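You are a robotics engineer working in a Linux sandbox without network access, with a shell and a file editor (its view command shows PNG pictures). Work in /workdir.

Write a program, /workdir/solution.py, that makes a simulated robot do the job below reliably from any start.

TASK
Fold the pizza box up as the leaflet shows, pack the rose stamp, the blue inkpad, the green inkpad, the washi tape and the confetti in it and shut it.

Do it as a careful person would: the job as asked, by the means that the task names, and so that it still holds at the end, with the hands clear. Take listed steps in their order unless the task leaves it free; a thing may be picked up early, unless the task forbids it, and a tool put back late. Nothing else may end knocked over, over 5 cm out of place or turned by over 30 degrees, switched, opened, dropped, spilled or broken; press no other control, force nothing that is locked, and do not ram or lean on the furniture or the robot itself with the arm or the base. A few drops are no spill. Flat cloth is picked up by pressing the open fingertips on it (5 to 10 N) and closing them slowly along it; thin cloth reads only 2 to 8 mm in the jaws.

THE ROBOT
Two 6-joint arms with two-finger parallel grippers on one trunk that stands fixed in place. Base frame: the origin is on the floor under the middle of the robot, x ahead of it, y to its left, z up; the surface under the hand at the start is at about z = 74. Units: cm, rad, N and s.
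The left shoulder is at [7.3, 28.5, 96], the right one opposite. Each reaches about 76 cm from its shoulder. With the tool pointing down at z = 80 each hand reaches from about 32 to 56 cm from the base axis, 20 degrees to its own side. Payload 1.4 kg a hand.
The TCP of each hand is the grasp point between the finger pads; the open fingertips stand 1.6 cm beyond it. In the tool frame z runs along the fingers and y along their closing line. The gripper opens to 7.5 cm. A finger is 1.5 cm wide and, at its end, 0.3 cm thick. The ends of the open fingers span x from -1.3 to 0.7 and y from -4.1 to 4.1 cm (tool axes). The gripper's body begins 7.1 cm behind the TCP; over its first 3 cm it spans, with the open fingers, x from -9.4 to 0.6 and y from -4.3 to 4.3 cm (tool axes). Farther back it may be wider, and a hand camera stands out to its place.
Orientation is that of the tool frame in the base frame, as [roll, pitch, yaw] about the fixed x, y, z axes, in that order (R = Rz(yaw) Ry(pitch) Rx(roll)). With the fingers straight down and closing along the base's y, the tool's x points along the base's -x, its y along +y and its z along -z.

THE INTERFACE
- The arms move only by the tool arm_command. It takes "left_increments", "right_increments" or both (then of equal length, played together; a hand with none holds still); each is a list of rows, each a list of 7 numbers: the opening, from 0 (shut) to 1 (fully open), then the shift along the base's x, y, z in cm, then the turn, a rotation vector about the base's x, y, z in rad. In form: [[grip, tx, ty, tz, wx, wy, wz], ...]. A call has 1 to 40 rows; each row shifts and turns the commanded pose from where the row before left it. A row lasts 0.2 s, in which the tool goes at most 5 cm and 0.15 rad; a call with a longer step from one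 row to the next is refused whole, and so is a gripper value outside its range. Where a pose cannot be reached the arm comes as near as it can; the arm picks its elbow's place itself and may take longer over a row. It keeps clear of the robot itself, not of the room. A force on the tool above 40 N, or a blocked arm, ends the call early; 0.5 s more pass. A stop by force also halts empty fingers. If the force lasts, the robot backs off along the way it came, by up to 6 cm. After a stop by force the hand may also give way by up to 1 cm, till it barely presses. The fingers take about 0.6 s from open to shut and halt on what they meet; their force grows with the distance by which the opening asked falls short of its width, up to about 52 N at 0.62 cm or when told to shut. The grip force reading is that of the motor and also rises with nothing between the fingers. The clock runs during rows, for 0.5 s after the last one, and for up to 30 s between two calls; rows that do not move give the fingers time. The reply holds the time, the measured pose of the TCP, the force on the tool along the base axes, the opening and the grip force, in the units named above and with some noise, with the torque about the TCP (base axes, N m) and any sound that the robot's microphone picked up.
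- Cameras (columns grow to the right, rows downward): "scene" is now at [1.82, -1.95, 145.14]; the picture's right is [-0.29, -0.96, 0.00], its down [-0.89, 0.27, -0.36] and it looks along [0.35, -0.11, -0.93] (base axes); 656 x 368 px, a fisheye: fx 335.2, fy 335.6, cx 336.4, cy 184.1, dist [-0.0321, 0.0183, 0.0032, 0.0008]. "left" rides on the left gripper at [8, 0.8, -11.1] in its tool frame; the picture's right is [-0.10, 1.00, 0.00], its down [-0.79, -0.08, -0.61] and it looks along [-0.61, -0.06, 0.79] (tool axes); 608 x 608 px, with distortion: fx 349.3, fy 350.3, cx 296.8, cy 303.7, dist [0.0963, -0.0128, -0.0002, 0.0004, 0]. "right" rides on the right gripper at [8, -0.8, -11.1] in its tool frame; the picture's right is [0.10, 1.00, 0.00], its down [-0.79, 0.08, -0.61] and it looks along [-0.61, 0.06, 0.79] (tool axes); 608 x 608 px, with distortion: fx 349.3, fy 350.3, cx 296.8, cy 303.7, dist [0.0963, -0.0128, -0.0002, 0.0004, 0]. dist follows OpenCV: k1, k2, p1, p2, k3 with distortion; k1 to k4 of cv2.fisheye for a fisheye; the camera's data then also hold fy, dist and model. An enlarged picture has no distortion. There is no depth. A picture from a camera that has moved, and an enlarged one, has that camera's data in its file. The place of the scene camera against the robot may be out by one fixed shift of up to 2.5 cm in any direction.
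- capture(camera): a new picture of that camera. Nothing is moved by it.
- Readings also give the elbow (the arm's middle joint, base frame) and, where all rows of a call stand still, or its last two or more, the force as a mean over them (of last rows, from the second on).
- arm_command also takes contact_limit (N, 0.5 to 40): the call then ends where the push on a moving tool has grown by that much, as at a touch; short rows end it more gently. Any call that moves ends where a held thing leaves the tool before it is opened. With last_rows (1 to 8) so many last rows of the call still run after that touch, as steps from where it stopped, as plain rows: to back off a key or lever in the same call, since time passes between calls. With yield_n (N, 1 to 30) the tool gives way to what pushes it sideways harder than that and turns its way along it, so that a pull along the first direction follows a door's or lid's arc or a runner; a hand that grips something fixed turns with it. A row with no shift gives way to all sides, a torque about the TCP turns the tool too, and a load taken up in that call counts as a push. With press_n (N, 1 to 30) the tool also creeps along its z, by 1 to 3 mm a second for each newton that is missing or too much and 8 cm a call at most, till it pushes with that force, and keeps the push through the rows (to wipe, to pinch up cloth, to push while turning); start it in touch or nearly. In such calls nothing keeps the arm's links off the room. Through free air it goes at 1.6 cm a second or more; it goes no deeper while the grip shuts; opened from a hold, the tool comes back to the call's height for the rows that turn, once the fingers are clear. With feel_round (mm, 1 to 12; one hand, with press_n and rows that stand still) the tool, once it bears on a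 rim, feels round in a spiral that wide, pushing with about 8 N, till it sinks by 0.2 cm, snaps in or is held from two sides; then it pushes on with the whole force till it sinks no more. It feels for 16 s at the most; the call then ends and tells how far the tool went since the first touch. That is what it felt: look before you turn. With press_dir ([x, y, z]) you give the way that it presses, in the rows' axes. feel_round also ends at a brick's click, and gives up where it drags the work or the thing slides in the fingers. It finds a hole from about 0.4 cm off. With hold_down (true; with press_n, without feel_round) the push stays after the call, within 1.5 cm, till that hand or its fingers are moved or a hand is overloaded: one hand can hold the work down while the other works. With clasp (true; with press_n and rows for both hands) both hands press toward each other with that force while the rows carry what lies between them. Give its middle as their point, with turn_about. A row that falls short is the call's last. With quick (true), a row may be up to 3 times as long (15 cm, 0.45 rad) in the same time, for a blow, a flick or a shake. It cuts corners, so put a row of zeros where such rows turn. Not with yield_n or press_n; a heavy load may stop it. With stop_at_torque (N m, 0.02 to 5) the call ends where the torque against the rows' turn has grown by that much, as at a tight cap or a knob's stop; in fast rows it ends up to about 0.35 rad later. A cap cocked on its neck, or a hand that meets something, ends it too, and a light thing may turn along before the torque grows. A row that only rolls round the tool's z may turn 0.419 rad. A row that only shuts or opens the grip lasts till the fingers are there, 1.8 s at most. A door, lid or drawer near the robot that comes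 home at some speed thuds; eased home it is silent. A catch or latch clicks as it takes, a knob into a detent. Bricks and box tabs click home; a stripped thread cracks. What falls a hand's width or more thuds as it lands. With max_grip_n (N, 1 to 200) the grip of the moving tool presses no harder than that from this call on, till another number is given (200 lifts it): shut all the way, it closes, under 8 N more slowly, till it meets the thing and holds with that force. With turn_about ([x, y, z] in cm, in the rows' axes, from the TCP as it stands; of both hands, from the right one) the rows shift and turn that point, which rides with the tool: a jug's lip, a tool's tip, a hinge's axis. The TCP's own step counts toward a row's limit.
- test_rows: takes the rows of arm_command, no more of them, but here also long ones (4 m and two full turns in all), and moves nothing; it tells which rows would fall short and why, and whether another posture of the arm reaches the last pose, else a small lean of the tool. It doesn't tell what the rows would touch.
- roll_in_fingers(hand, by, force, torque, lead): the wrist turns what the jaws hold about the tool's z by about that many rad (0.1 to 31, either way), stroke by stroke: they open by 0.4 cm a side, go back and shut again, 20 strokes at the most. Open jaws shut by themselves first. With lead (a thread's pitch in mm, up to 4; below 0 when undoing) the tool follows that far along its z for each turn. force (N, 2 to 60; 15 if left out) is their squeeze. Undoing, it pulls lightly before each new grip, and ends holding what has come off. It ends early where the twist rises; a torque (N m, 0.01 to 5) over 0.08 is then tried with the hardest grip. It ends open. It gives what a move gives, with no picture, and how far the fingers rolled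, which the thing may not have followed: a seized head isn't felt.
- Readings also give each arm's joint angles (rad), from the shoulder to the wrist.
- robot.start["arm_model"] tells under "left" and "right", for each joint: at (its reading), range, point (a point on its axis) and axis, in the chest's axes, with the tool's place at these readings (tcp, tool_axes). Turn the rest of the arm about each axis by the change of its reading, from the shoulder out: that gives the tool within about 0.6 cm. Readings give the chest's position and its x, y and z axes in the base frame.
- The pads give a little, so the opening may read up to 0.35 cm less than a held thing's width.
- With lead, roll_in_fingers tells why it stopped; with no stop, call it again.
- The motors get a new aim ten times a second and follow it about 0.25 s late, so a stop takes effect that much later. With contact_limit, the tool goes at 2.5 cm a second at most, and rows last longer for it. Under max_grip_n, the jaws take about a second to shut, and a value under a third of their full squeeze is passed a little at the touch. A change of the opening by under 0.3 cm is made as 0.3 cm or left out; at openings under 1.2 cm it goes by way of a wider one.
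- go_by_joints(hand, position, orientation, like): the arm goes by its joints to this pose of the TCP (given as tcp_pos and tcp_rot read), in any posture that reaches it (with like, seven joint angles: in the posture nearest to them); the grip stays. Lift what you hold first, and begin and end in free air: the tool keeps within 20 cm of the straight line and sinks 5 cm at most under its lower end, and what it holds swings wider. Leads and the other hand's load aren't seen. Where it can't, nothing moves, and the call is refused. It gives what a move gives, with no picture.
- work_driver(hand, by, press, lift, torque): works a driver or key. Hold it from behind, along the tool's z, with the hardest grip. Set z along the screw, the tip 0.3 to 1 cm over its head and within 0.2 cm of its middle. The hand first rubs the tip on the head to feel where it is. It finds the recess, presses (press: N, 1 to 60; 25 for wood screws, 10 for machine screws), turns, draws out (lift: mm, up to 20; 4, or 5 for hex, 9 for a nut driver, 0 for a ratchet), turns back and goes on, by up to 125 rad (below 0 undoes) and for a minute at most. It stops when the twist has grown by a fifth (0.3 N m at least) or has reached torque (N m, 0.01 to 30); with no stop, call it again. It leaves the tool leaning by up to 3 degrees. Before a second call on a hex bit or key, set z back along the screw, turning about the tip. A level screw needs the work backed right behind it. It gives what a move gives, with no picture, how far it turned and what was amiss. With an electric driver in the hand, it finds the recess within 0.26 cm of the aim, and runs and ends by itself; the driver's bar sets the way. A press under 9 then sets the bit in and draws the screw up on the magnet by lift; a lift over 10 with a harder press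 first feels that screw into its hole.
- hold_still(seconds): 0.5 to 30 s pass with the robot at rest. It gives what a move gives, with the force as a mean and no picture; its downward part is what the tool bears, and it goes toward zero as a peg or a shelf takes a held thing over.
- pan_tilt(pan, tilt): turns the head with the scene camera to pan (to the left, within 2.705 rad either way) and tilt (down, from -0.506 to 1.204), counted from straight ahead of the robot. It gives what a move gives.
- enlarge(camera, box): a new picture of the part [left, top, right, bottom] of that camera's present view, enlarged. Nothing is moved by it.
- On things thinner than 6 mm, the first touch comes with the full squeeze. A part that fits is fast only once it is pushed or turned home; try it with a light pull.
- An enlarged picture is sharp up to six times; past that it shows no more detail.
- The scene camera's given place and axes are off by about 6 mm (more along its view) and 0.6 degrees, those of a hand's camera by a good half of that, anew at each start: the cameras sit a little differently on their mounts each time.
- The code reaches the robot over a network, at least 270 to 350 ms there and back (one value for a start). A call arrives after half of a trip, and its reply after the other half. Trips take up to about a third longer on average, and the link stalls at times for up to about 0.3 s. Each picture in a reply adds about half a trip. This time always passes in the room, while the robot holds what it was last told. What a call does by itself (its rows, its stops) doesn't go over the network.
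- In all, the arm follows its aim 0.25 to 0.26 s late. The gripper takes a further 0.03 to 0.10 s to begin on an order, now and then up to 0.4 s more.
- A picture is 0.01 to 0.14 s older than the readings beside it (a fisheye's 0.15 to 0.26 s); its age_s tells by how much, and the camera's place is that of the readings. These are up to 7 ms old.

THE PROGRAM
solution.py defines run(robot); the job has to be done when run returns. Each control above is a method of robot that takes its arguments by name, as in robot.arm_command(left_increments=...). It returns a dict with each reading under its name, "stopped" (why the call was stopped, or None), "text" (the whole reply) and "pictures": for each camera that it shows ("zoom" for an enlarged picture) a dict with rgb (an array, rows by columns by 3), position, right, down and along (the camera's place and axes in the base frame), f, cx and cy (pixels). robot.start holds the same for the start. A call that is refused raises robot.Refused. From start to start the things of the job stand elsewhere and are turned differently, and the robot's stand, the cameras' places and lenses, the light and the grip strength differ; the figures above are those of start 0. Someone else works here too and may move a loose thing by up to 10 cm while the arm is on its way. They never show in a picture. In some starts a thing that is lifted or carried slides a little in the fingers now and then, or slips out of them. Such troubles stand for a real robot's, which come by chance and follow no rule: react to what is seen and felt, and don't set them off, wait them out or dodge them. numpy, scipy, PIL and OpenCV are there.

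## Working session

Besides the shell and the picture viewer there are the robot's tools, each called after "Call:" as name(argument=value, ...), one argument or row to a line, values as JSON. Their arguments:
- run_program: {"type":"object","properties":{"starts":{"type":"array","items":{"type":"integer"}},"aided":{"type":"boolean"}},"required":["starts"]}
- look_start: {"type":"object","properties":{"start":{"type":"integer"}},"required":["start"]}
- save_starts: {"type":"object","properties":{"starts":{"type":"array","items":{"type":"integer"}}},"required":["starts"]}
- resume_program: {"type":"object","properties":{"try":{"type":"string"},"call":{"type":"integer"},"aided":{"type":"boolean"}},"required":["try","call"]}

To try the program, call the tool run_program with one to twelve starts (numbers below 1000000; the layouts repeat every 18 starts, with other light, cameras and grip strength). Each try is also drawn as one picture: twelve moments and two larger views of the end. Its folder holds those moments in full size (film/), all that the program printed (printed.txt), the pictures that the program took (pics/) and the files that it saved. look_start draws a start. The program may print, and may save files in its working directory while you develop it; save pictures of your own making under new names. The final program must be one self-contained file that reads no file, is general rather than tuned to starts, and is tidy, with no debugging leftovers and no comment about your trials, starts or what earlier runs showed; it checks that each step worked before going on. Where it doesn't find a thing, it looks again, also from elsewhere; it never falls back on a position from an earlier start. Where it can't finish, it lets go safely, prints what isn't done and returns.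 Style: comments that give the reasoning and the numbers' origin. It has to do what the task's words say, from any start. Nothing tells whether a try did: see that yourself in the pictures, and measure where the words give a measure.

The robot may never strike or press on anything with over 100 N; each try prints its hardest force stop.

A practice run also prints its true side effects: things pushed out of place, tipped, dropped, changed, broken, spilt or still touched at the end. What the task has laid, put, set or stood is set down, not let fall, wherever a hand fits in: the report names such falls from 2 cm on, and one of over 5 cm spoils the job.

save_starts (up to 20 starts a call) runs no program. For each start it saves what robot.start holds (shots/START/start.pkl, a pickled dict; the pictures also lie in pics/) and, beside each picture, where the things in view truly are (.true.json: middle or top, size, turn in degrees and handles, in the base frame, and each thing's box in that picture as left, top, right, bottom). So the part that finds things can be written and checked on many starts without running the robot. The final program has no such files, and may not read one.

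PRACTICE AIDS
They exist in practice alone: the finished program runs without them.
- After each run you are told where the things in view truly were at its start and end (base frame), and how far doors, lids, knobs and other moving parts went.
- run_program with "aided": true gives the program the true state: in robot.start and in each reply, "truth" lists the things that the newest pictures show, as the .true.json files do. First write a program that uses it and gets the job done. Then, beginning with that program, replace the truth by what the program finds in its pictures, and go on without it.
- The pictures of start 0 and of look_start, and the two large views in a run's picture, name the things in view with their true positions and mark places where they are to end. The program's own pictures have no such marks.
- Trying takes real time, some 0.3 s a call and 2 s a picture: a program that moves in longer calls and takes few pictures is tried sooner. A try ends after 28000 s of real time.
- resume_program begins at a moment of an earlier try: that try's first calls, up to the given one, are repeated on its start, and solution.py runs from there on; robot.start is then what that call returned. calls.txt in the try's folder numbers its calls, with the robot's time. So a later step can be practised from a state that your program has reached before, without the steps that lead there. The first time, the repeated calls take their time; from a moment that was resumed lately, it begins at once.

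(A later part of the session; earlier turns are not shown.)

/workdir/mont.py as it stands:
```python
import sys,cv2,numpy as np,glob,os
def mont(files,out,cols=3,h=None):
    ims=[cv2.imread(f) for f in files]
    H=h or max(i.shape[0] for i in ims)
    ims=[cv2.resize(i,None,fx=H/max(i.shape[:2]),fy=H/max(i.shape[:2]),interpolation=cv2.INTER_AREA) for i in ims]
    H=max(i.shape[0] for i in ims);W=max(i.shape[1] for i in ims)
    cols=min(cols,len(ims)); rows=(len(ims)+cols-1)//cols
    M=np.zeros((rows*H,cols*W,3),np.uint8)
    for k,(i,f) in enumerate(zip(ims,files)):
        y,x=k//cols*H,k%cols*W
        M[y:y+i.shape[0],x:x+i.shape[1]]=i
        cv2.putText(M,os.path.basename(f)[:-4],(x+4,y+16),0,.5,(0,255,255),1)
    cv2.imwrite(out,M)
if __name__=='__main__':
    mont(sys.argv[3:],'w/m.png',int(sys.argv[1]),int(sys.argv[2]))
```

```bash
cd /workdir && cut -c1-240 runs/066_start13/log.txt; ls runs/066_start13; ls old; grep -n "click" runs/0[0-5]*/printed.txt | head
```

```text
634/278 front [1 20] 0.25 | earFL=88 [39.4 19.2 -3]
634/278 style sideL [1 33 3.2 -12] 0.14 | earFL=88 [39.4 19.2 -3]
646/282 pinch 0.17 -12 [] 33 | earFL=88 front=41 top=1 [39.6 19.2 -3]
670/299 low [[1.7 0.67] [-0.99 0.73]] 2.69 [2.1 4.6 4.9]  | earFL=90 front=89 top=96 inner=66 earFR=90 sideR=90 [39.6 19.2 -3]
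673/301 shut [[0.35 1.04] [-0.36 1.04]] 0.71 [0.5 -0.3 -2.1]  | earFL=90 front=90 top=72 inner=109 earFR=90 sideR=88 [39.6 19.1 -3]
675/303 open [[1.13 1.89] [-0.67 1.88]] 1.8 [-0.4 0 -0.5]  | earFL=90 front=90 top=71 inner=107 earFR=90 sideR=88 [39.6 19.1 -3]
678/305 over [[0.94 5.8] [-0.7 4.43]] 2.14 [4.2 3.3 -2.4]  | earFL=90 front=90 top=71 inner=107 earFR=90 sideR=88 [39.6 19.1 -3]
681/307 press 4 [[0.71 4.6] [-0.98 3.22]] 2.18 [0.4 0.6 3.4]  | earFL=90 front=90 top=72 inner=104 earFR=90 sideR=88 [39.6 19.1 -3]
685/309 press 8 [[0.69 4.43] [-1.03 3.04]] 2.21 [0.8 2.4 7]  | earFL=90 front=90 top=72 inner=104 earFR=90 sideR=88 [39.6 19.1 -3]
  STOP in move:928 < roll_front:1645 < run:1918 < run:1904 rows 11 tip [38.61 12.89 78.19] z [0.38 0.59 -0.72] F [-0.4, -0.7, -0.3] q [0.82 0.75 1.82 -0.22 1.46 1.06] call 310 []
Traceback (most recent call last):
  File "solution.py", line 1904, in run
    try: f(robot)
         ~^^^^^^^
  File "solution.py", line 1918, in run
    j.roll_front(); j.inspect(); j.note('end',j.heard,j.belief.angles)
    ~~~~~~~~~~~~^^
  File "solution.py", line 1645, in roll_front
    self.move("right", self.saddle(cut(), force), step=0.5, hold=2)
    ~~~~~~~~~^^^^^^^^^^^^^^^^^^^^^^^^^^^^^^^^^^^^^^^^^^^^^^^^^^^^^^
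  File "solution.py", line 928, in move
    self.play({hand: self.track(hand, poses, step)}, hold, squeeze)
    ~~~~~~~~~^^^^^^^^^^^^^^^^^^^^^^^^^^^^^^^^^^^^^^^^^^^^^^^^^^^^^^
  File "solution.py", line 1866, in _dplay
    try: return _play(s,tracks,*a,**k)
                ~~~~~^^^^^^^^^^^^^^^^^
  File "solution.py", line 924, in play
    raise Trouble(stop)
<run_path>.Trouble: stopped in row 13 (right hand): the arm was blocked; the commanded pose is now the measured one

calls.txt
ck278.pkl
film
film.png
log.txt
pics
printed.txt
see000.jpg
see000.pkl
see001.jpg
see001.pkl
see002.jpg
see002.pkl
see003.jpg
see003.pkl
snap_298.jpg
snap_300.jpg
snap_302.jpg
snap_304.jpg
snap_306.jpg
snap_308.jpg
solution.py
start.pkl
an1.py
an10.py
an11.py
an12.py
an2.py
an3.py
an4.py
an5.py
an6.py
an7.py
an8.py
an9.py
e1.py
e10.py
e11.py
e12.py
e13.py
e14.py
e15.py
e16.py
e17.py
e18.py
e19.py
e2.py
e20.py
e21.py
e22.py
e23.py
e24.py
e25.py
e26.py
e27.py
e28.py
e29.py
e3.py
e30.py
e31.py
e32.py
e33.py
e4.py
e5.py
e6.py
e7.py
e8.py
e9.py
geo0.py
lastrun.sh
lib0.py
lib1.py
lib2.py
lib3.py
lib4.py
lib5.py
mk.sh
src0
view.txt
runs/041_start16/printed.txt:2:NOTE ['heard: click, click']
runs/044_start16/printed.txt:39:NOTE ['heard: click, click']
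runs/047_start16/printed.txt:20:NOTE ['heard: click, click']
```

```bash
cd /workdir && cat runs/041_start16/printed.txt | cut -c1-250 | head -20; echo; cat runs/040_start16/printed.txt | cut -c1-250 | tail -30; echo; sed -n 20,50p runs/044_start16/printed.txt | cut -c1-250; echo; sed -n 5,25p runs/047_start16/printed.txt | cut -c1-250; python mont.py 3 608 runs/066_start13/snap_298.jpg runs/066_start13/snap_300.jpg runs/066_start13/snap_302.jpg runs/066_start13/snap_304.jpg runs/066_start13/snap_306.jpg runs/066_start13/snap_308.jpg
```

```text
front wall [(np.float64(46.55023900796614), 1)]
NOTE ['heard: click, click']
V: T -39 gap 2.19 in 0.59 5.20 out -1.12 3.82 F -1 7 G 2 [42.3, 9.1, 74.1] 3.0 t0 LS=89 LFE=90 RFE=90 FW=90 WT=84 IW=96 LID=-2 FL=97 LW=84
20 2 [-0.2  22.56  4.41] [ 3.8  4.8 -2.3] box [42.6, 8.9, 74.1] 1.0 t0 LFE=91 RFE=90 FW=90 WT=84 IW=95 LID=3 FL=97 LW=84 RW=91
40 2 [-0.19 19.47  9.59] [ 2.5  2.3 -2. ] box [42.7, 8.9, 74.2] 1.0 t0 LFE=91 RFE=90 FW=90 WT=84 IW=95 LID=9 FL=97 LW=84 RW=91
60 2 [-0.2  14.78 13.63] [ 3.   2.3 -0.8] box [42.8, 8.9, 74.2] 0.0 t0 LFE=91 RFE=90 FW=90 WT=84 IW=95 LID=12 FL=97 LW=84 RW=91
80 2 [-0.34  9.37 15.49] [ 5.7  2.2 -0.9] box [42.8, 8.9, 74.2] 0.0 t0 LFE=91 RFE=90 FW=90 WT=84 IW=95 LID=10 FL=97 LW=84 RW=91
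90 15 [-0.33  3.88 15.82] [-6.2  2.4 -1.3] box [42.8, 8.9, 74.2] 0.0 t1 LFE=91 RFE=90 FW=90 WT=84 IW=95 LID=15 FL=97 LW=84 RW=91
90 35 [-0.28  0.27 14.37] [ 1.3  1.2 -1.2] box [42.8, 8.9, 74.2] 0.0 t1 LFE=91 RFE=90 FW=90 WT=84 IW=95 LID=36 FL=97 LW=84 RW=91
90 50 [-0.29 -2.04 12.35] [-2.7  2.1  0.2] box [42.8, 8.9, 74.2] 0.0 t1 LFE=91 RFE=90 FW=90 WT=84 IW=95 LID=52 FL=97 LW=87 RW=91
CHECKPOINT half 1237.9
alone [-0.3  -2.09 12.38] [-1.6  0.8 -0.4] box [42.7, 8.7, 74.1] 0.0 t0 LS=89 LFE=90 FW=90 WT=84 IW=95 LID=52 FL=97 LW=87 RW=91
90 60 [-0.05 -3.94 10.46] [-7.6  5.4 -0.2] box [43.0, 8.1, 74.1] 1.0 t0 LFE=90 RFE=90 FW=90 WT=84 IW=95 LID=64 FL=97 LW=87 RW=91
90 70 [-0.1  -4.72  9.28] [-0.4  1.9  4. ] box [43.0, 7.8, 74.1] 1.0 t0 LFE=90 RFE=90 FW=90 WT=84 IW=95 LID=70 FL=97 LW=87 RW=91
90 80 [-0.1  -4.77  9.16] [-2.1  3.4 11.1] box [43.0, 7.8, 74.1] 1.0 t0 LFE=90 RFE=90 FW=90 WT=84 IW=95 LID=70 FL=97 LW=87 RW=91
90 89 [-0.12 -4.8   9.09] [-2.   5.1 16.9] box [43.0, 7.8, 74.1] 1.0 t0 LFE=90 RFE=90 FW=89 WT=86 IW=93 LID=71 FL=97 LW=87 RW=91
press [-0.08 -4.76  8.9 ] [-1.1  4.4 24.4] box [43.0, 7.8, 74.1] 1.0 t0 LFE=90 RFE=90 FW=90 WT=94 IW=87 LID=71 FL=97 LW=88 RW=91
free [ 0.05 -5.62 12.06] [ 2.8 -2.5  0.6] box [43.1, 5.2, 74.1] 4.0 t0 LS=90 LFE=90 RFE=90 FW=90 WT=95 IW=84 LID=60 FL=97 LW=88 RW=91
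end [-14.27  35.83  22.91] [4.9 2.5 1.2] box [43.4, 5.3, 74.1] 4.0 t0 LFE=90 LBE=89 FW=90 WT=95 LID=40 FL=97 LW=84 RW=91
wait [-14.29  35.83  22.88] [0.3 1.  0. ] box [43.4, 5.3, 74.1] 4.0 t0 LFE=90 LBE=89 FW=90 WT=95 LID=40 FL=97 LW=84 RW=91

pinch [-3.24 24.99  2.55] [-1.7  1.3  0.5] gap 0.18 box [41.7, 9.5, 74.1] 3.0 t0 RS=91 RBE=87 FW=90 WT=82 IW=97 FL=97 LW=84 RW=91
la 15 [-3.3  23.97  6.84] [ 0.1  0.  -3.7] gap 0.18 box [41.7, 9.5, 74.2] 3.0 t1 RS=91 RBE=87 FW=90 WT=82 IW=97 BW=9 LID=6 FL=96 LW=84 RW=91
la 30 [-3.24 21.46 11.18] [-4.9  2.7 -0.7] gap 0.18 box [41.7, 9.5, 74.2] 3.0 t0 RS=91 RBE=87 FW=90 WT=82 IW=97 BW=20 LID=12 FL=94 LW=84 RW=91
clipped left [ 0.    0.    0.   -0.04  0.    0.  ]
la 45 [-2.9  18.24 14.39] [-6.6  5.7  0.6] gap 0.18 box [41.8, 9.3, 74.2] 3.0 t1 RS=91 RBE=88 FW=90 WT=82 IW=97 BW=33 LID=14 FL=94 LW=84 RW=91
unreachable left [37.98 23.25 91.38] 12.48 [0.53 0.98 0.92 1.54 2.36 0.9 ]
clipped left [ 0.    0.    0.   -0.04  0.    0.  ]
NOTE ['left hand out of reach, approached as far as the arm can: row 2 (row 2: the arm would meet the other arm; short by 2.0 cm and 0.07 rad)']
la 60 [-1.79 17.18 14.31] [-2.   1.5  0.9] gap 0.18 box [42.5, 8.9, 74.1] 2.0 t0 RS=91 RBE=88 FW=90 WT=82 IW=97 BW=35 LID=14 FL=94 LW=84 RW=91
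clipped left [ 0.    0.    0.   -0.04  0.    0.  ]
free [-2.07 17.6  14.74] [-1.2 -0.2 -2.8] gap 4.53 box [42.4, 9.0, 74.1] 3.0 t0 RS=91 LBE=88 RBE=88 FW=90 WT=82 IW=97 BW=7 LID=-2 FL=97 LW=84
behind [-1.92 25.88  0.37] [-0.8  3.   5.6] gap 0.0 box [42.3, 9.0, 74.1] 3.0 t0 RS=92 RBE=88 FW=90 WT=82 IW=97 BW=7 LID=-2 FL=97 LW=84 RW=91
CHECKPOINT behind 1209.3
40 2 [-1.85 19.44  9.65] [ 0.6  1.3 -1.4] gap 0.0 box [42.4, 8.9, 74.1] 3.0 t0 RS=91 RBE=88 FW=90 WT=82 IW=97 BW=32 LID=9 FL=97 LW=84 RW=91
60 2 [-2.   14.85 13.45] [-0.2 -0.1 -1.8] gap 0.0 box [42.3, 9.0, 74.2] 3.0 t0 RS=91 RBE=89 FW=90 WT=82 IW=97 BW=50 LID=12 FL=97 LW=84 RW=91
80 2 [-2.21  9.3  15.44] [ 4.6  1.4 -1.2] gap 0.0 box [42.3, 9.0, 74.1] 3.0 t0 RS=91 RBE=89 FW=90 WT=82 IW=97 BW=73 LID=10 FL=97 LW=84 RW=91
90 15 [-1.96  5.29 15.91] [-4.8  6.7  1.7] gap 0.0 box [42.5, 8.6, 74.1] 4.0 t0 RS=91 RBE=90 FW=90 WT=82 IW=97 BW=86 LID=10 FL=97 LW=84 RW=91
90 35 [-2.08  4.43 15.93] [-4.4 14.3  8.4] gap 0.0 box [42.6, 7.9, 74.1] 6.0 t0 RS=91 RBE=90 FW=90 WT=82 IW=97 LID=10 FL=97 LW=84 RW=90
NOTE ['left hand out of reach, approached as far as the arm can: row 2 (row 2: the arm would meet the other arm; short by 1.1 cm and 0.052 rad)']
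90 50 [-2.18  4.49 15.98] [-1.5 13.2 13.6] gap 0.0 box [42.6, 7.7, 74.1] 6.0 t0 RS=91 RBE=89 FW=90 WT=82 IW=97 LID=14 FL=97 LW=84 RW=90
CHECKPOINT half 1222.7
90 60 [-2.53 -9.25  8.76] [-2.3  3.1  3.2] gap 0.0 box [44.6, -4.9, 74.1] 14.0 t0 LS=89 RS=91 LBE=90 RBE=90 WT=82 BW=90 LID=20 FL=74 LW=84 RW=91
90 70 [-2.48 -9.92  6.74] [0.  0.6 2. ] gap 0.0 box [44.9, -6.2, 74.1] 15.0 t0 LS=89 RS=91 LBE=90 RBE=90 WT=82 BW=90 LID=23 FL=74 LW=84 RW=91
90 80 [ -2.55 -10.4    5.5 ] [-1.8  4.6  5.5] gap 0.0 box [45.1, -7.0, 74.1] 15.0 t0 LS=89 RS=91 LBE=90 RBE=90 WT=82 BW=90 LID=23 FL=74 LW=84 RW=91
90 89 [ -2.46 -10.68   5.41] [ 3.2  2.4 11.3] gap 0.0 box [45.2, -7.3, 74.1] 15.0 t0 LS=89 RS=91 LBE=90 RBE=90 WT=82 BW=90 LID=23 FL=74 LW=84 RW=91
press [ -2.38 -10.66   5.26] [-6.5  7.1 19.4] gap 0.0 box [45.2, -7.4, 74.1] 15.0 t0 LS=89 RS=91 LBE=91 RBE=91 WT=82 BW=90 LID=23 FL=74 LW=84 RW=91
free [ -2.79 -10.91   7.87] [ 5.9 -3.2 -0.4] gap 0.0 box [45.1, -7.7, 75.1] 15.0 t8 LS=89 RS=91 LBE=90 RBE=90 WT=82 BW=86 LID=16 FL=74 LW=84 RW=91
end [-14.38  29.96  20.68] [3.7 1.1 0.1] gap 0.0 box [45.3, -7.4, 74.1] 13.0 t0 LS=89 LBE=89 FW=90 WT=82 IW=97 LID=9 FL=74 LW=84
wait [-14.48  29.95  20.69] [ 1.5 -0.2 -0.2] gap 0.0 box [45.3, -7.4, 74.1] 13.0 t0 LS=89 LBE=89 FW=90 WT=82 IW=97 LID=9 FL=74 LW=84
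CHECKPOINT shut 1270.5

  land: T 7 gap 7.35 x 4.78 z 0.10 Fz 14 G 0 box [39.9, 13.0, 74.1] -1.0 t0 LS=89 RS=90 LBE=88 RBE=88 FL=1 LW=84 RW=61
  up: T 32 gap 3.06 x 4.93 z -0.27 Fz 11 G 0 box [39.9, 13.0, 74.1] -1.0 t0 LS=89 RS=90 LBE=88 RBE=88 FL=1 LW=84 RW=135
  2: T 29 gap 2.55 x 4.61 z -0.05 Fz 5 G 0 box [39.9, 13.0, 74.1] -1.0 t0 LS=89 RS=90 LBE=88 RBE=88 FL=1 LW=84 RW=146
  3: T 26 gap 2.22 x 4.60 z -0.03 Fz 7 G 0 box [39.8, 13.0, 74.1] -1.0 t0 LS=89 RS=90 LBE=88 RBE=88 FL=1 LW=84 RW=153
  back: T 8 gap 7.38 x 4.38 z 0.09 Fz 14 G 0 box [39.8, 13.0, 74.1] -1.0 t0 LS=89 RS=90 LBE=88 RBE=88 FL=1 LW=84 RW=83
  free: T 8 gap 7.41 x 4.43 z 6.70 Fz -3 G 0 box [39.8, 13.0, 74.1] -1.0 t0 LS=89 RS=90 LBE=88 RBE=88 FL=1 LW=84 RW=83
CHECKPOINT wings 1067.6
lid flap [(np.float64(333.6611076625743), 1), (np.float64(0.037663438351941414), -1)]
  local [ 0.    0.   -0.57]
  shut: T -1 gap 5.40 x 0.33 z 0.09 Fz 15 G 10 box [39.8, 13.6, 74.1] -1.0 t0 LS=89 RS=90 LBE=88 RBE=88 FL=1 LW=84 RW=83
  tilt: T 23 gap 2.70 x 0.05 z 0.12 Fz 15 G 0 box [39.9, 13.7, 74.1] -1.0 t0 LS=89 RS=90 LBE=88 RBE=88 FL=10 LW=84 RW=83
  free: T 13 gap 7.50 x 0.48 z 6.54 Fz -2 G 0 box [39.9, 13.8, 74.1] -1.0 t0 LS=89 RS=90 LBE=88 RBE=88 FL=10 LW=84 RW=83
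  shut: T -1 gap 5.52 x 0.42 z 0.11 Fz 14 G 5 box [39.9, 14.5, 74.1] -1.0 t0 LS=89 RS=90 LBE=88 RBE=88 FL=10 LW=84 RW=83
  tilt: T 31 gap 4.62 x 0.38 z 0.18 Fz 10 G 6 box [39.9, 14.4, 74.1] -1.0 t0 LS=89 RS=90 LBE=88 RBE=87 FL=51 LW=84 RW=83
  free: T 17 gap 7.50 x 0.59 z 6.64 Fz -1 G 0 box [39.9, 13.6, 74.1] -1.0 t0 LS=89 RS=90 LBE=88 RBE=87 FL=22 LW=84 RW=82
  astride: T -25 gap 2.70 x -1.30 z 1.56 Fz 2 G 0 box [39.9, 13.6, 74.1] -1.0 t0 LS=89 RS=90 LBE=88 RBE=87 FL=22 LW=84 RW=82
  pinched: T -26 gap 0.15 x -0.87 z 3.00 Fz 0 G 51 box [39.7, 13.3, 74.1] -1.0 t0 LS=89 RS=90 LBE=88 RBE=87 FL=63 LW=84 RW=82
  tilt: T -1 gap 0.15 x 0.36 z 3.19 Fz -1 G 51 box [39.6, 13.4, 74.2] -1.0 t0 LS=89 RS=90 LBE=88 RBE=87 FL=88 LW=84 RW=82
front wall [(np.float64(76.78953278387488), 1)]
NOTE ['heard: click, click']
V: T -39 gap 2.19 in 0.78 5.21 out -0.91 3.82 F -2 6 G 2 [39.7, 13.4, 74.1] -1.0 t0 LFE=91 RFE=90 FW=90 WT=84 IW=95 FL=88 LW=84 RW=82
1.508958216134415 -1
CHECKPOINT pinched 1128.9

  6: T 16 gap 1.98 x 4.78 z -0.04 Fz 11 G 0 box [39.9, 13.0, 74.1] -1.0 t0 LS=89 RS=90 LBE=88 RBE=88 FL=1 LW=84 RW=168
  back: T 8 gap 7.35 x 4.54 z 0.10 Fz 14 G 0 box [39.9, 13.0, 74.1] -1.0 t0 LS=89 RS=90 LBE=88 RBE=88 FL=1 LW=84 RW=94
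  free: T 8 gap 7.35 x 4.48 z 6.80 Fz -2 G 0 box [39.9, 13.0, 74.1] -1.0 t0 LS=89 RS=90 LBE=88 RBE=88 FL=1 LW=84 RW=94
lid flap [(np.float64(333.95849177083414), 1), (np.float64(0.03760636990267893), -1)]
  local [ 0.    0.   -0.58]
  shut: T -2 gap 5.37 x 0.37 z 0.09 Fz 15 G 8 box [39.9, 13.5, 74.1] -1.0 t0 LS=89 RS=90 LBE=88 RBE=88 FL=1 LW=84 RW=94
  tilt: T 24 gap 4.77 x 0.41 z 0.10 Fz 14 G 6 box [39.9, 13.4, 74.1] -1.0 t0 LS=89 RS=90 LBE=88 RBE=88 FL=31 LW=84 RW=94
  free: T 12 gap 7.47 x 0.66 z 6.79 Fz -2 G 0 box [39.9, 13.3, 74.1] -1.0 t0 LS=89 RS=90 LBE=88 RBE=88 FL=11 LW=84 RW=94
  shut: T -1 gap 5.46 x 0.44 z 0.07 Fz 16 G 6 box [39.9, 13.9, 74.1] -1.0 t0 LS=89 RS=90 LBE=88 RBE=88 FL=11 LW=84 RW=94
  tilt: T 31 gap 4.38 x 0.41 z 0.14 Fz 12 G 2 box [39.9, 13.4, 74.1] -1.0 t0 LS=89 RS=90 LBE=88 RBE=87 FL=46 LW=84 RW=94
  free: T 17 gap 7.50 x 0.66 z 6.65 Fz -2 G 0 box [39.9, 12.9, 74.1] -1.0 t0 LS=89 RS=90 LBE=88 RBE=87 FL=21 LW=84 RW=93
  astride: T -25 gap 2.70 x -1.39 z 1.45 Fz -0 G 0 box [39.9, 12.9, 74.1] -1.0 t0 LS=89 RS=90 LBE=88 RBE=87 FL=21 LW=84 RW=93
  pinched: T -27 gap 0.15 x -0.67 z 2.89 Fz 1 G 51 box [39.8, 12.5, 74.1] -1.0 t0 LS=89 RS=90 LBE=88 RBE=87 FL=62 LW=84 RW=93
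  tilt: T -1 gap 0.15 x 0.39 z 3.05 Fz 1 G 51 box [39.8, 12.6, 74.2] -1.0 t1 LS=89 RS=90 LBE=88 RBE=87 FL=89 LW=84 RW=93
front wall [(np.float64(77.05379075901679), 1)]
NOTE ['heard: click, click']
V: T -39 gap 2.34 in 0.89 5.22 out -0.92 3.74 F -1 6 G 1 [39.9, 12.7, 74.1] -2.0 t0 LFE=91 RFE=90 FW=90 WT=84 IW=96 FL=89 LW=84 RW=93
1.5008029150710196 -1
CHECKPOINT pinched 1147.6
front wall [(np.float64(78.15747106040307), 1)]
box [40.3, 13.0, 74.1] -2.0 t0 LS=89 RS=90 LBE=88 FW=90 WT=84 IW=96 FL=51 LW=84 RW=93
```

View /workdir/w/m.png

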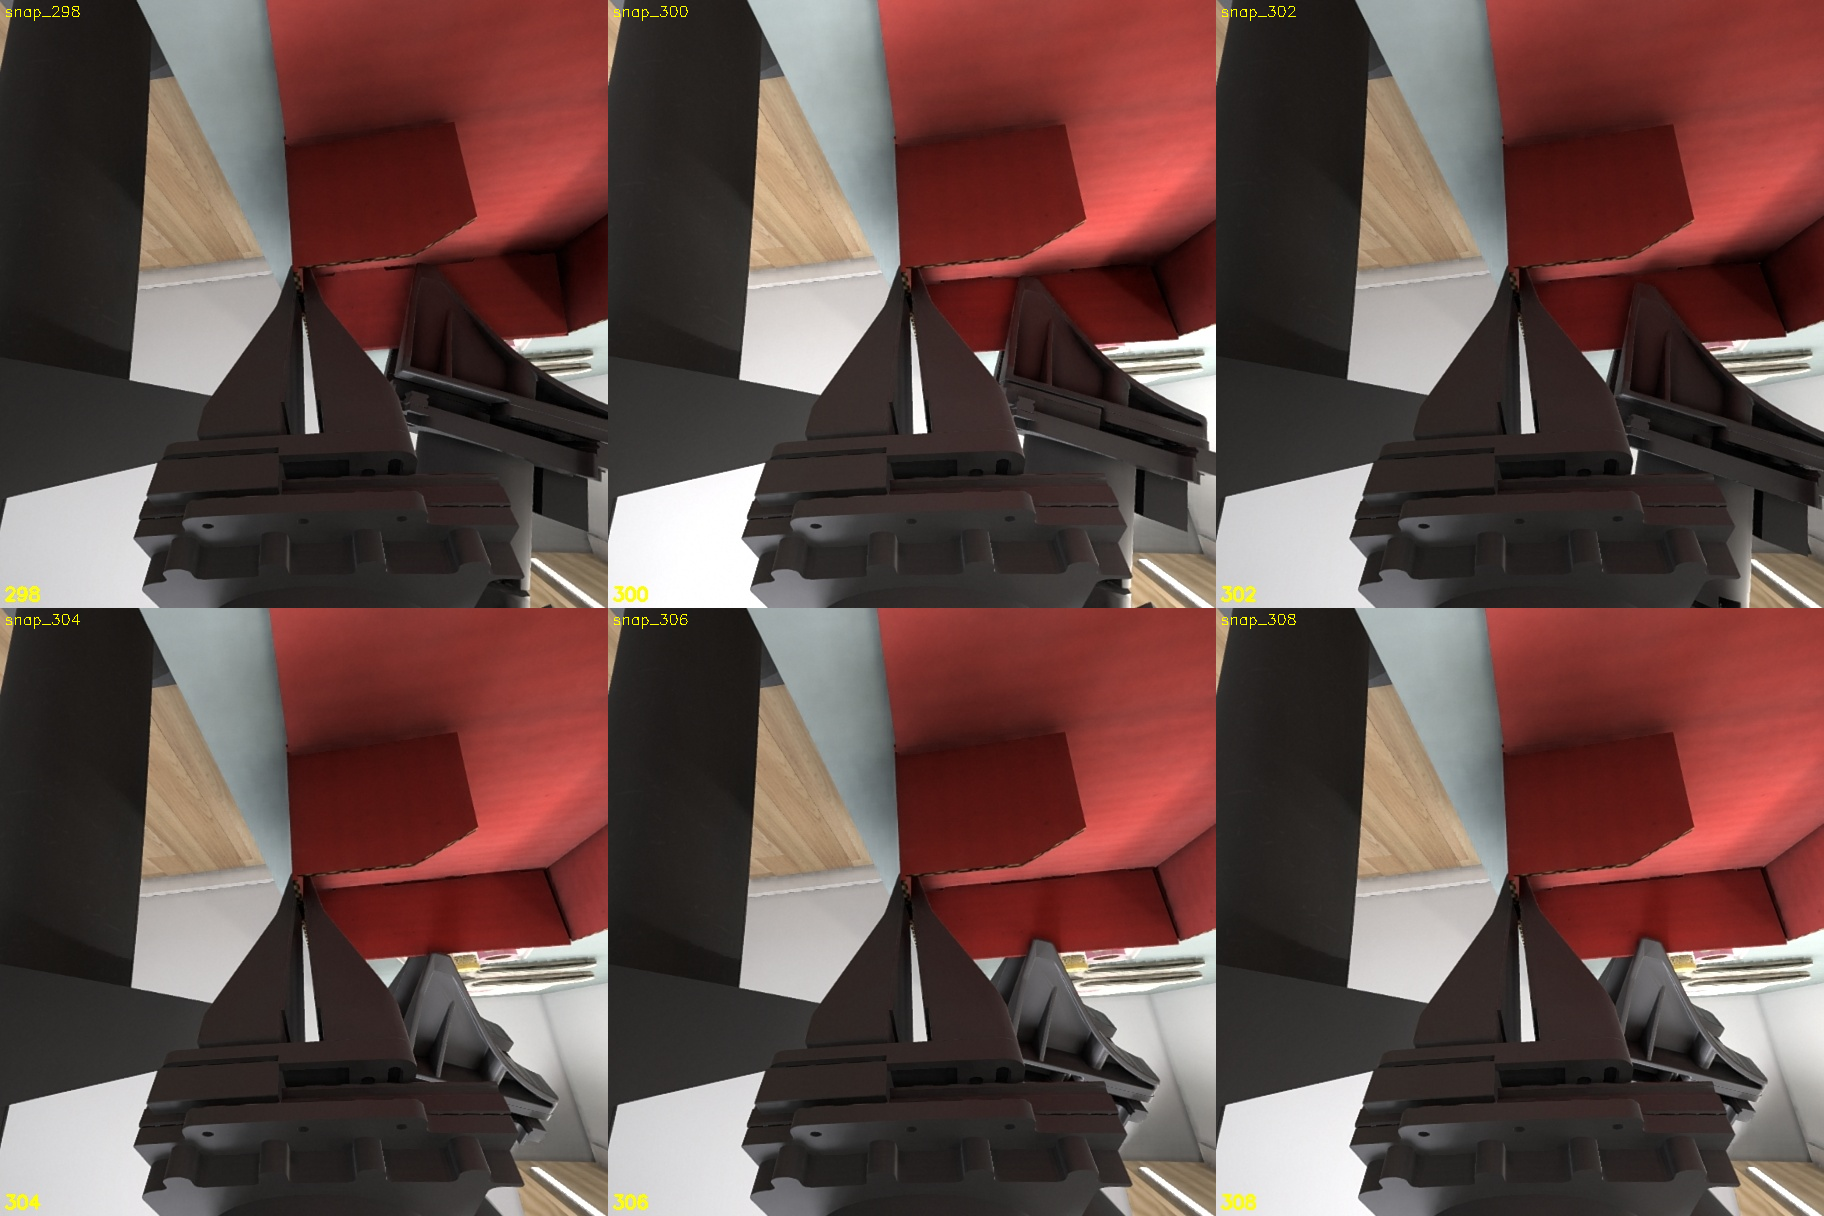

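```bash
cd /workdir && python - <<'E'
import cv2,numpy as np
ims=[]
for n in (298,300,302,308):
    im=cv2.imread(f'runs/066_start13/snap_{n}.jpg')[235:295,360:580]
    im=np.clip((im/255.)**0.55*255,0,255).astype(np.uint8)
    ims.append(cv2.resize(im,None,fx=5,fy=4,interpolation=cv2.INTER_CUBIC))
cv2.imwrite('w/m.png',np.vstack(ims))
E
grep -ln "45" old/e2*.py old/lib*.py; grep -n "max_grip_n=45\|grip_n=4\|squeeze" old/*.py | head -20; grep -n "WT=76" runs/0[0-5]*/printed.txt | head
```

```text
old/e2.py
old/e21.py
old/e22.py
old/e25.py
old/e26.py
old/e27.py
old/e28.py
old/e29.py
old/lib2.py
old/lib3.py
old/lib4.py
old/lib5.py
old/e11.py:22:    b.path('right',[two(n,(.66,2.2),np.array([-.08,2.2]),g=0)],hold=4,kw=dict(max_grip_n=40)); n.say('shut')
old/e13.py:38:    b.path('right',[two(n,(.66,2.2),np.array([-.08,2.2]),g=0)],hold=4,kw=dict(max_grip_n=40)); n.say('shut')
old/e14.py:15:    b.path('right',[two(n,(.66,2.2),np.array([-.08,2.2]),g=0)],hold=4,kw=dict(max_grip_n=40)); say('shut')
old/e19.py:12:        b.path(h,[n.pt(T0,7.4,a,7)],kw=dict(max_grip_n=40)); b.cap(h); n.update()
old/e20.py:4:    b.path('right',[(tip+UP*9,R,.6,(0,0,0)),(tip,R,.6,(0,0,0))],hold=1); b.to('right',tip,R,0,hold=4,kw=dict(max_grip_n=40)); b.rep('right','holder')
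old/e24.py:4:    b.path('right',[(tip+UP*9,R,.6,(0,0,0)),(tip,R,.6,(0,0,0))],hold=1); b.to('right',tip,R,0,hold=4,kw=dict(max_grip_n=40)); b.rep('right','holder')
old/lib5.py:95:    b.path(h,[n.pt(T0,7.4,a,7)],kw=dict(max_grip_n=40)); b.cap(h); n.update()
runs/028_start16/printed.txt:21:  w75: T -45 gap 4.53 x 5.92 z 9.59 Fz 5 G 0 box [36.4, 15.2, 74.1] 1.0 t0 LS=76 LFE=118 RFE=106 LBE=71 RBE=70 FW=80 WT=76 IW=12
runs/028_start16/printed.txt:22:  w100: T -31 gap 3.90 x 6.71 z 8.00 Fz 7 G 0 box [36.4, 15.2, 74.1] 1.0 t0 LS=80 LFE=127 RFE=114 LBE=71 RBE=70 FW=86 WT=76 IW=12
runs/028_start16/printed.txt:23:  w125: T -23 gap 3.27 x 6.83 z 7.02 Fz 7 G 0 box [36.4, 15.2, 74.1] 1.0 t0 LS=83 LFE=134 RFE=119 LBE=71 RBE=70 FW=90 WT=76 IW=11
runs/035_start16/printed.txt:7:shut 25: T 3 gap 0.72 in -0.24 0.73 out -0.96 0.76 F -2 2 G 34 [36.7, 14.7, 74.1] 0.0 t0 LS=89 RS=90 LFE=90 RFE=90 LBE=89 RBE=88 FW=90 WT=76 IW=104 LW=1
runs/035_start16/printed.txt:8:shut 50: T 3 gap 0.72 in -0.23 0.72 out -0.95 0.75 F 0 2 G 34 [36.7, 14.7, 74.1] 0.0 t0 LS=89 RS=90 LFE=90 RFE=90 LBE=89 RBE=88 FW=90 WT=76 IW=104 LW=1
```

View /workdir/w/m.png

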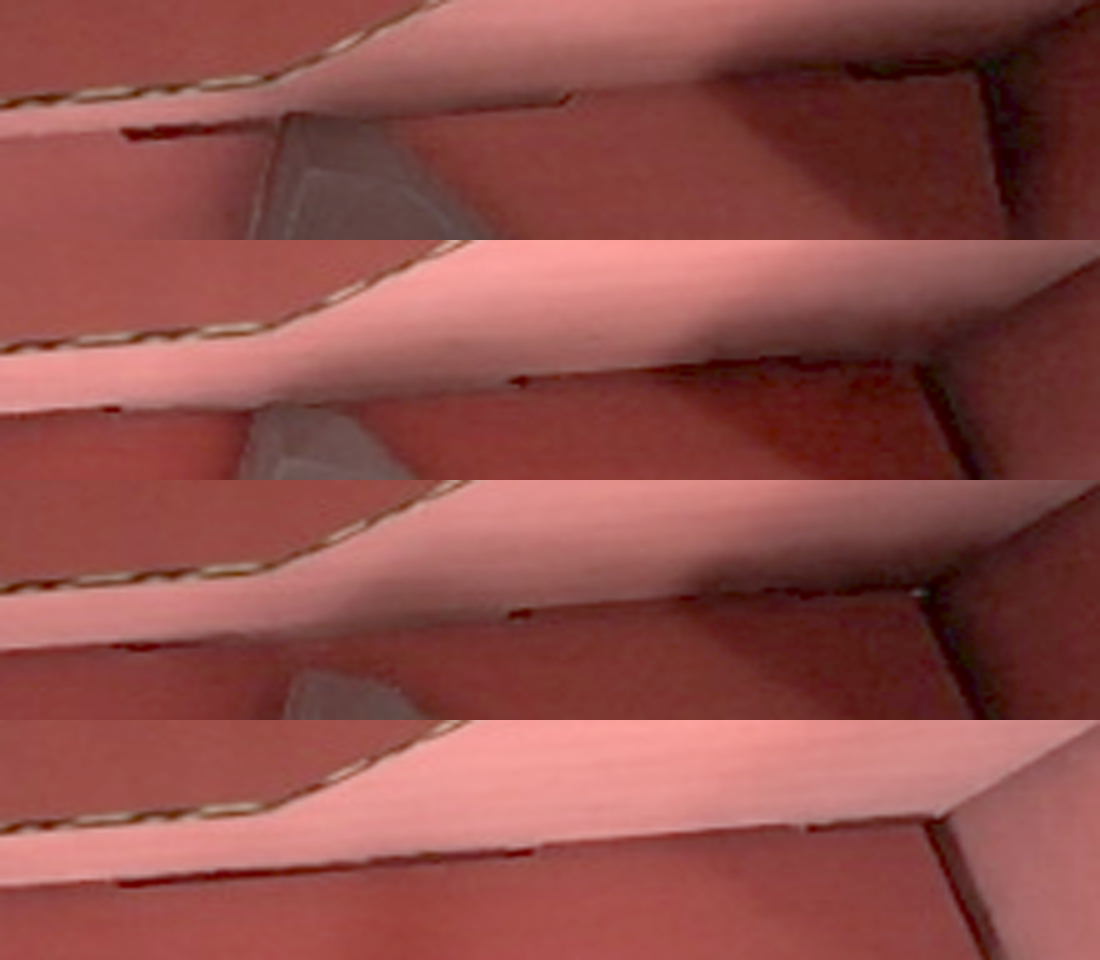

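```bash
cd /workdir && cut -c1-200 runs/035_start16/printed.txt; tail -32 runs/035_start16/solution.py | cut -c1-260; echo; cut -c1-200 runs/034_start16/printed.txt | tail -12
```

```text
front wall [(np.float64(58.1385330645651), 1)]
start: T -6 gap 2.49 in 1.83 4.21 out -0.65 3.96 F -2 5 G 0 [36.9, 15.2, 74.1] 0.0 t0 LS=90 RS=90 LFE=92 RFE=92 LBE=89 RBE=88 FW=91 WT=100 IW=23
left away: T -6 gap 2.49 in 1.83 4.22 out -0.65 3.97 F -2 5 G 1 [36.9, 15.2, 74.1] 0.0 t0 LS=90 RS=90 LFE=91 RFE=90 LBE=89 RBE=88 FW=90 WT=100 IW=23 LW=1
down: T 2 gap 2.67 in 1.40 0.79 out -1.27 0.90 F -6 3 G 1 [36.8, 14.6, 74.1] 0.0 t0 LS=90 RS=90 LFE=90 RFE=90 LBE=89 RBE=88 FW=90 WT=99 IW=58 LW=1
shut 8: T 2 gap 2.34 in 0.97 0.78 out -1.37 0.85 F -1 3 G 7 [36.7, 14.5, 74.1] 0.0 t0 LS=90 RS=90 LFE=90 RFE=90 LBE=89 RBE=88 FW=89 WT=97 IW=64 LW=1
shut 15: T 2 gap 1.68 in 0.35 0.75 out -1.32 0.82 F -8 4 G 8 [36.7, 14.6, 74.1] 0.0 t0 LS=89 RS=90 LFE=90 RFE=90 LBE=89 RBE=88 FW=89 WT=79 IW=91 LW=1
shut 25: T 3 gap 0.72 in -0.24 0.73 out -0.96 0.76 F -2 2 G 34 [36.7, 14.7, 74.1] 0.0 t0 LS=89 RS=90 LFE=90 RFE=90 LBE=89 RBE=88 FW=90 WT=76 IW=104 LW=1
shut 50: T 3 gap 0.72 in -0.23 0.72 out -0.95 0.75 F 0 2 G 34 [36.7, 14.7, 74.1] 0.0 t0 LS=89 RS=90 LFE=90 RFE=90 LBE=89 RBE=88 FW=90 WT=76 IW=104 LW=1
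free: T -13 gap 4.02 in -0.11 5.54 out -4.03 4.64 F 4 -1 G 0 [36.7, 14.7, 74.1] 0.0 t0 LS=89 RS=90 LFE=90 RFE=90 LBE=89 RBE=88 FW=90 WT=80 IW=100 LW=1
box [36.7, 14.7, 74.1] 0.0 t0 LS=89 RS=90 LBE=89 RBE=88 LW=1 RW=1
CHECKPOINT front 826.7
    b.path(h,[n.pt(T0,7.4,a,1),n.pt(T0,7.4,a,7)]); n.say('free')

def front_lift(b):
    n=Nip(b,'right','front wall',side=1); r=np.radians
    def Pd(f,a,s,T,F=(0,0)):
        beta=90+T; E=flap_pt(f,a,5.09)
        p=E-s*dvec(beta) if f+a<beta else flap_pt(f,a,5.09-s)
        return n.out(r(T),3,p[0],max(p[1],.05),None,F)
    T=r(-8); gap=3; F=4; b.local['right']=np.r_[-.7*n.inw[:2],0]
    b.path('right',[n.out(T,gap,-12.5,4)]); b.cap('right'); n.update()
    b.path('right',[n.out(T,gap,-12.5,1.2)],step=2); b.path('right',[n.out(T,gap,-12.5,.1,F=(0,-4))],step=.4,hold=1)
    b.local['right'][2]-=n.state()[3]-.47
    def engage(): b.path('right',[n.out(T,gap,-12,.05,F=(0,-3)),n.out(T,gap,-10.84,.05,F=(7,-3))],step=.7,hold=1)
    def back(): b.path('right',[n.out(T,gap,-12.5,.5)],step=1.5); fsay(n,'back')
    engage(); b.path('right',[Pd(1,2,0,-8,(F,0)),Pd(5,8,0,-6,(F,0)),Pd(1,2,0,-8,(F-1,0))],step=.6); back()
    engage(); b.path('right',[Pd(1,4,0,-8,(F,0)),Pd(8,18,.2,-4,(F,0)),Pd(20,26,.2,0,(F-1,0)),Pd(40,28,.3,0,(1.5,0)),Pd(60,28,.4,0,(1.5,0))],step=1); fsay(n,'top')
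    b.path('right',[Pd(40,28,.5,-10),Pd(20,15,.5,-25),n.out(r(-45),3,-14,3),n.out(r(-55),0,-12.5,2.5)]); fsay(n,'off'); b.cap('right')
def fsay(n,tag):
    b=n.b; T,gap,x,z=n.state(); F=b.force(n.h)
    print(f'{tag}: T {np.degrees(T):.0f} gap {gap:.2f} in {x:.2f} {z:.2f} out {x-gap*np.cos(T):.2f} {z+gap*np.sin(T):.2f} F {F@n.inw:.0f} {F[2]:.0f} G {b.last[n.h+"_finger_force"]:.0f}',tstr(b.last)[4:])
BLOB='gASVQzMAAAAAAAB9lCiMAXKUTowEbGFzdJR9lCiMB3N0b3BwZWSUTowEdGV4dJRYPwMAAHRpbWU6IDc4Ni41CmxlZnRfdGNwX3BvczogWzM0LjI2LCAxNy4wNCwgNzUuNzddCmxlZnRfdGNwX3JvdDogWy0yLjc5NiwgLTAuMDM3LCAtMy4xMTJdCmxlZnRfY29udGFjdF9mb3JjZTogWy0wLjQsIC0wLjEsIDIwLjZdCmxlZnRfdG9ycXVlOi
def run(robot):
    b=restore(robot,BLOB); look(b,'right'); n=Nip(b,'right','front wall',side=1); r=np.radians
    say=lambda t:fsay(n,t)
    say('start')
    t,R=b.true('left'); unhold(b,'left',t,R); b.to('left',[30,35,92],DOWN); say('left away')
    b.path('right',[two(n,(2.2,3),np.array([-.3,3])),two(n,(2.4,1.8),np.array([-.3,1.8]))],step=1,hold=2); say('down'); b.cap('right')
    for G in (8,15,25,50):
        b.path('right',[two(n,(.66,1.8),np.array([-.08,1.8]),g=0)],hold=5,kw=dict(max_grip_n=G)); say(f'shut {G}'); b.cap('right')
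    b.path('right',[n.pt(0,4,2.3,2.2)],hold=2); b.path('right',[n.pt(-.3,4,1.3,8)]); say('free')
    b.park('right'); look(b); print(tstr(b.last))
    checkpoint(b,'front'); b.save()

85: T -62 gap 4.98 in 0.18 9.14 out -2.16 4.74 F -1 -3 G 0 [36.9, 15.2, 74.1] 0.0 t0 LS=82 LFE=90 RFE=90 LBE=89 RBE=88 FW=90 WT=4 IW=4
w55: T -50 gap 5.43 in 1.97 7.96 out -1.49 3.78 F -3 -0 G 0 [36.9, 15.2, 74.1] 0.0 t0 LS=82 LFE=97 RFE=104 LBE=89 RBE=88 FW=91 WT=27 IW=13
w75: T -36 gap 5.13 in 2.69 7.05 out -1.44 4.01 F -4 3 G 0 [36.9, 15.2, 74.1] 0.0 t0 LS=82 LFE=100 RFE=108 LBE=89 RBE=88 FW=92 WT=46 IW=13
w100: T -21 gap 4.83 in 2.94 6.15 out -1.57 4.42 F -5 5 G 0 [36.9, 15.2, 74.1] 0.0 t0 LS=83 LFE=102 RFE=108 LBE=89 RBE=88 FW=92 WT=59 IW=17
w125: T -13 gap 4.08 in 2.93 5.39 out -1.05 4.48 F -1 6 G 1 [36.9, 15.2, 74.1] 0.0 t0 LS=86 LFE=102 RFE=99 LBE=89 RBE=88 FW=91 WT=67 IW=24
w150: T -6 gap 2.49 in 1.81 4.19 out -0.67 3.94 F -3 5 G 0 [36.9, 15.2, 74.1] 0.0 t0 LS=90 LFE=93 RFE=93 LBE=89 RBE=88 FW=91 WT=100 IW=23
NOTE ['stopped in row 2 (right hand): the held thing left the tool; the commanded pose is now the measured one']
w170: T -6 gap 1.44 in 1.06 4.27 out -0.38 4.12 F -1 -0 G 10 [36.9, 15.2, 74.1] 0.0 t0 LS=90 LFE=91 RFE=91 LBE=89 RBE=88 FW=90 WT=100 IW=48
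shut: T -2 gap 1.11 in 1.44 4.07 out 0.33 4.03 F 0 5 G 34 [37.2, 15.9, 74.1] 1.0 t0 LS=90 LFE=90 RFE=90 LBE=89 RBE=88 FW=90 WT=100 IW=60
free: T -17 gap 4.02 in 1.21 7.51 out -2.64 6.35 F 5 -1 G 0 [37.0, 15.2, 74.1] 0.0 t0 LS=82 LFE=88 RFE=87 LBE=89 RBE=88 FW=59 WT=62 IW=31
box [37.0, 15.3, 74.1] 0.0 t0 LS=82 RS=88 LBE=89 RBE=88 LW=1 RW=1
CHECKPOINT front 816.6
```

```bash
cd /workdir && cat lib.py | cut -c1-200; sed -n 1,75p src/c_vision.py; grep -n "^def \|^class \|    def " src/c_vision.py
```

```text
import glob as _g
for _p in sorted(_g.glob('/workdir/src/*.py'))+['/workdir/devlib.py']: exec(compile(open(_p).read(),_p,'exec'))
fm=_f
def resee(f,prep=None,share=.55):
    import os
    d=pickle.load(open(f,'rb')); st=pickle.load(open(os.path.dirname(f)+'/start.pkl','rb'))
    b=Belief({h:Chain(st,h) for h in HANDS}); b.x,b.P,b.angles,b.doubt,b.last_posture=d['prior']
    v=View.__new__(View); v.__dict__=dict(d['view']); v.rgb=cv2.imdecode(d['png'],1); v.hidden=np.zeros(v.rgb.shape[:2],np.uint8); v.p,v.R=d['raw']
    if prep: prep(b,d)
    t=time.process_time(); ok=b.see(v,d['camera'],{h:Posture(*q) for h,q in d['post'].items()},share); t=time.process_time()-t
    return ok,b,v,d,{k:round(b.angle(k)-a,1) for k,a in d['angles'].items() if abs(b.angle(k)-a)>2.5},t
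# ---------------------------------------------------------------- pictures

class View:
    """A picture with its camera; R's columns are the picture's right, down and along."""

    def __init__(self, picture):
        self.rgb = picture["rgb"]
        self.p = np.array(picture["position"], float)
        u, _, vt = np.linalg.svd(np.column_stack([picture[k] for k in ("right", "down", "along")]))
        self.R = u @ vt
        self.f = np.array([picture["f"], picture.get("fy", picture["f"])], float)
        self.c = np.array([picture["cx"], picture["cy"]], float)
        self.model, self.dist = picture.get("model"), picture.get("dist")
        self.size = np.array(self.rgb.shape[1::-1])
        self.hidden = np.zeros(self.rgb.shape[:2], np.uint8)  # where the robot is in the way

    def project(self, points):
        X, Y, Z = np.moveaxis((np.asarray(points, float) - self.p) @ self.R, -1, 0)
        if self.model == "fisheye":
            r = np.maximum(np.hypot(X, Y), 1e-9)
            t = np.arctan2(r, Z)
            k = self.dist
            scale = t * (1 + k[0] * t**2 + k[1] * t**4 + k[2] * t**6 + k[3] * t**8) / r
            x, y = X * scale, Y * scale
        else:
            Z = np.maximum(Z, 0.3)
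            x, y = X / Z, Y / Z
            if self.model == "radial":
                k1, k2, p1, p2, k3 = self.dist
                r2 = np.minimum(x * x + y * y, 2.0)  # the polynomial holds only within the picture
                s = 1 + k1 * r2 + k2 * r2**2 + k3 * r2**3
                x, y = (x * s + 2 * p1 * x * y + p2 * (r2 + 2 * x * x),
                        y * s + p1 * (r2 + 2 * y * y) + 2 * p2 * x * y)
        return np.stack([x, y], -1) * self.f + self.c

    def hide(self, points, margin):
        """Mark the convex part with these corners, and a margin in pixels, as hidden."""
        points = points[(points - self.p) @ self.R[:, 2] > 1.5]
        if len(points) > 2:
            hull = cv2.convexHull(np.clip(self.project(points), -3000, 3000).astype(np.int32))
            cv2.fillPoly(self.hidden, [hull], 1)
            cv2.polylines(self.hidden, [hull], True, 1, 2 * margin)

    def shows(self, pixels):
        """Which of these pixels lie in the picture, and clear of the robot."""
        inside = ((pixels > 4) & (pixels < self.size - 5)).all(-1)
        x, y = np.moveaxis(np.clip(pixels, 0, self.size - 1).astype(int), -1, 0)
        return inside & (self.hidden[y, x] == 0)


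def redness(rgb):
    """0.45 to 0.65 on the card in light or shade, under 0.15 on its cut edges and on all else nearby."""
    return (rgb[..., 0] - rgb[..., 1]) / (rgb[..., 0] + rgb[..., 1] + 12)


class Edges:
    """The steps in a picture that have red card on their redder side, filed by place and direction."""

    TURNED = 45.0  # a step turned by one rad is as unlike as one that lies this many pixels away
    KIND = 10.0  # and so much for card against card in place of card against something else

    def __init__(self, view):
        rgb = cv2.GaussianBlur(view.rgb.astype(np.float32), (0, 0), 1.1)
        excess = rgb[..., 0] - rgb[..., 1]
        level = (cv2.dilate(excess, np.ones((7, 7))).clip(0) + 40) / 150  # steps in the shade count as much
        gx, gy = (cv2.Sobel(excess, cv2.CV_32F, *order) / level for order in ((1, 0), (0, 1)))
        y, x = np.nonzero(cv2.Canny(gx.astype(np.int16), gy.astype(np.int16), 20, 36, L2gradient=True))
        down = -unit(np.c_[gx[y, x], gy[y, x]])
        place = np.c_[x, y].astype(float)
        red = redness(rgb)
        inner, outer = (ndimage.map_coordinates(red, (place + s * down).T[::-1], order=1, mode="nearest")
                        for s in (-2.5, 2.5))
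        keep = (inner > 0.27) & view.shows(place)
        self.place, self.down = place[keep], down[keep]
        contrast = np.clip(1.3 * (1 - outer[keep] / inner[keep]), 0, 1)
3:class View:
6:    def __init__(self, picture):
17:    def project(self, points):
36:    def hide(self, points, margin):
44:    def shows(self, pixels):
51:def redness(rgb):
56:class Edges:
62:    def __init__(self, view):
78:    def match(self, pixels, normals, contrast):
91:def expected_edges(shape, view):
125:def match_shape(shape, view, edges):
147:def shared_weights(m):
155:def finger_end(view, guess):
175:def cells(points):
180:def from_above(view, height=0.0):
187:def silhouette(shape, view):
196:def distance_to(mask):
200:def search_box(view, angles, yaws):
215:class Table:
218:    def __init__(self, view, shape):
258:    def lookup(field, points):
```

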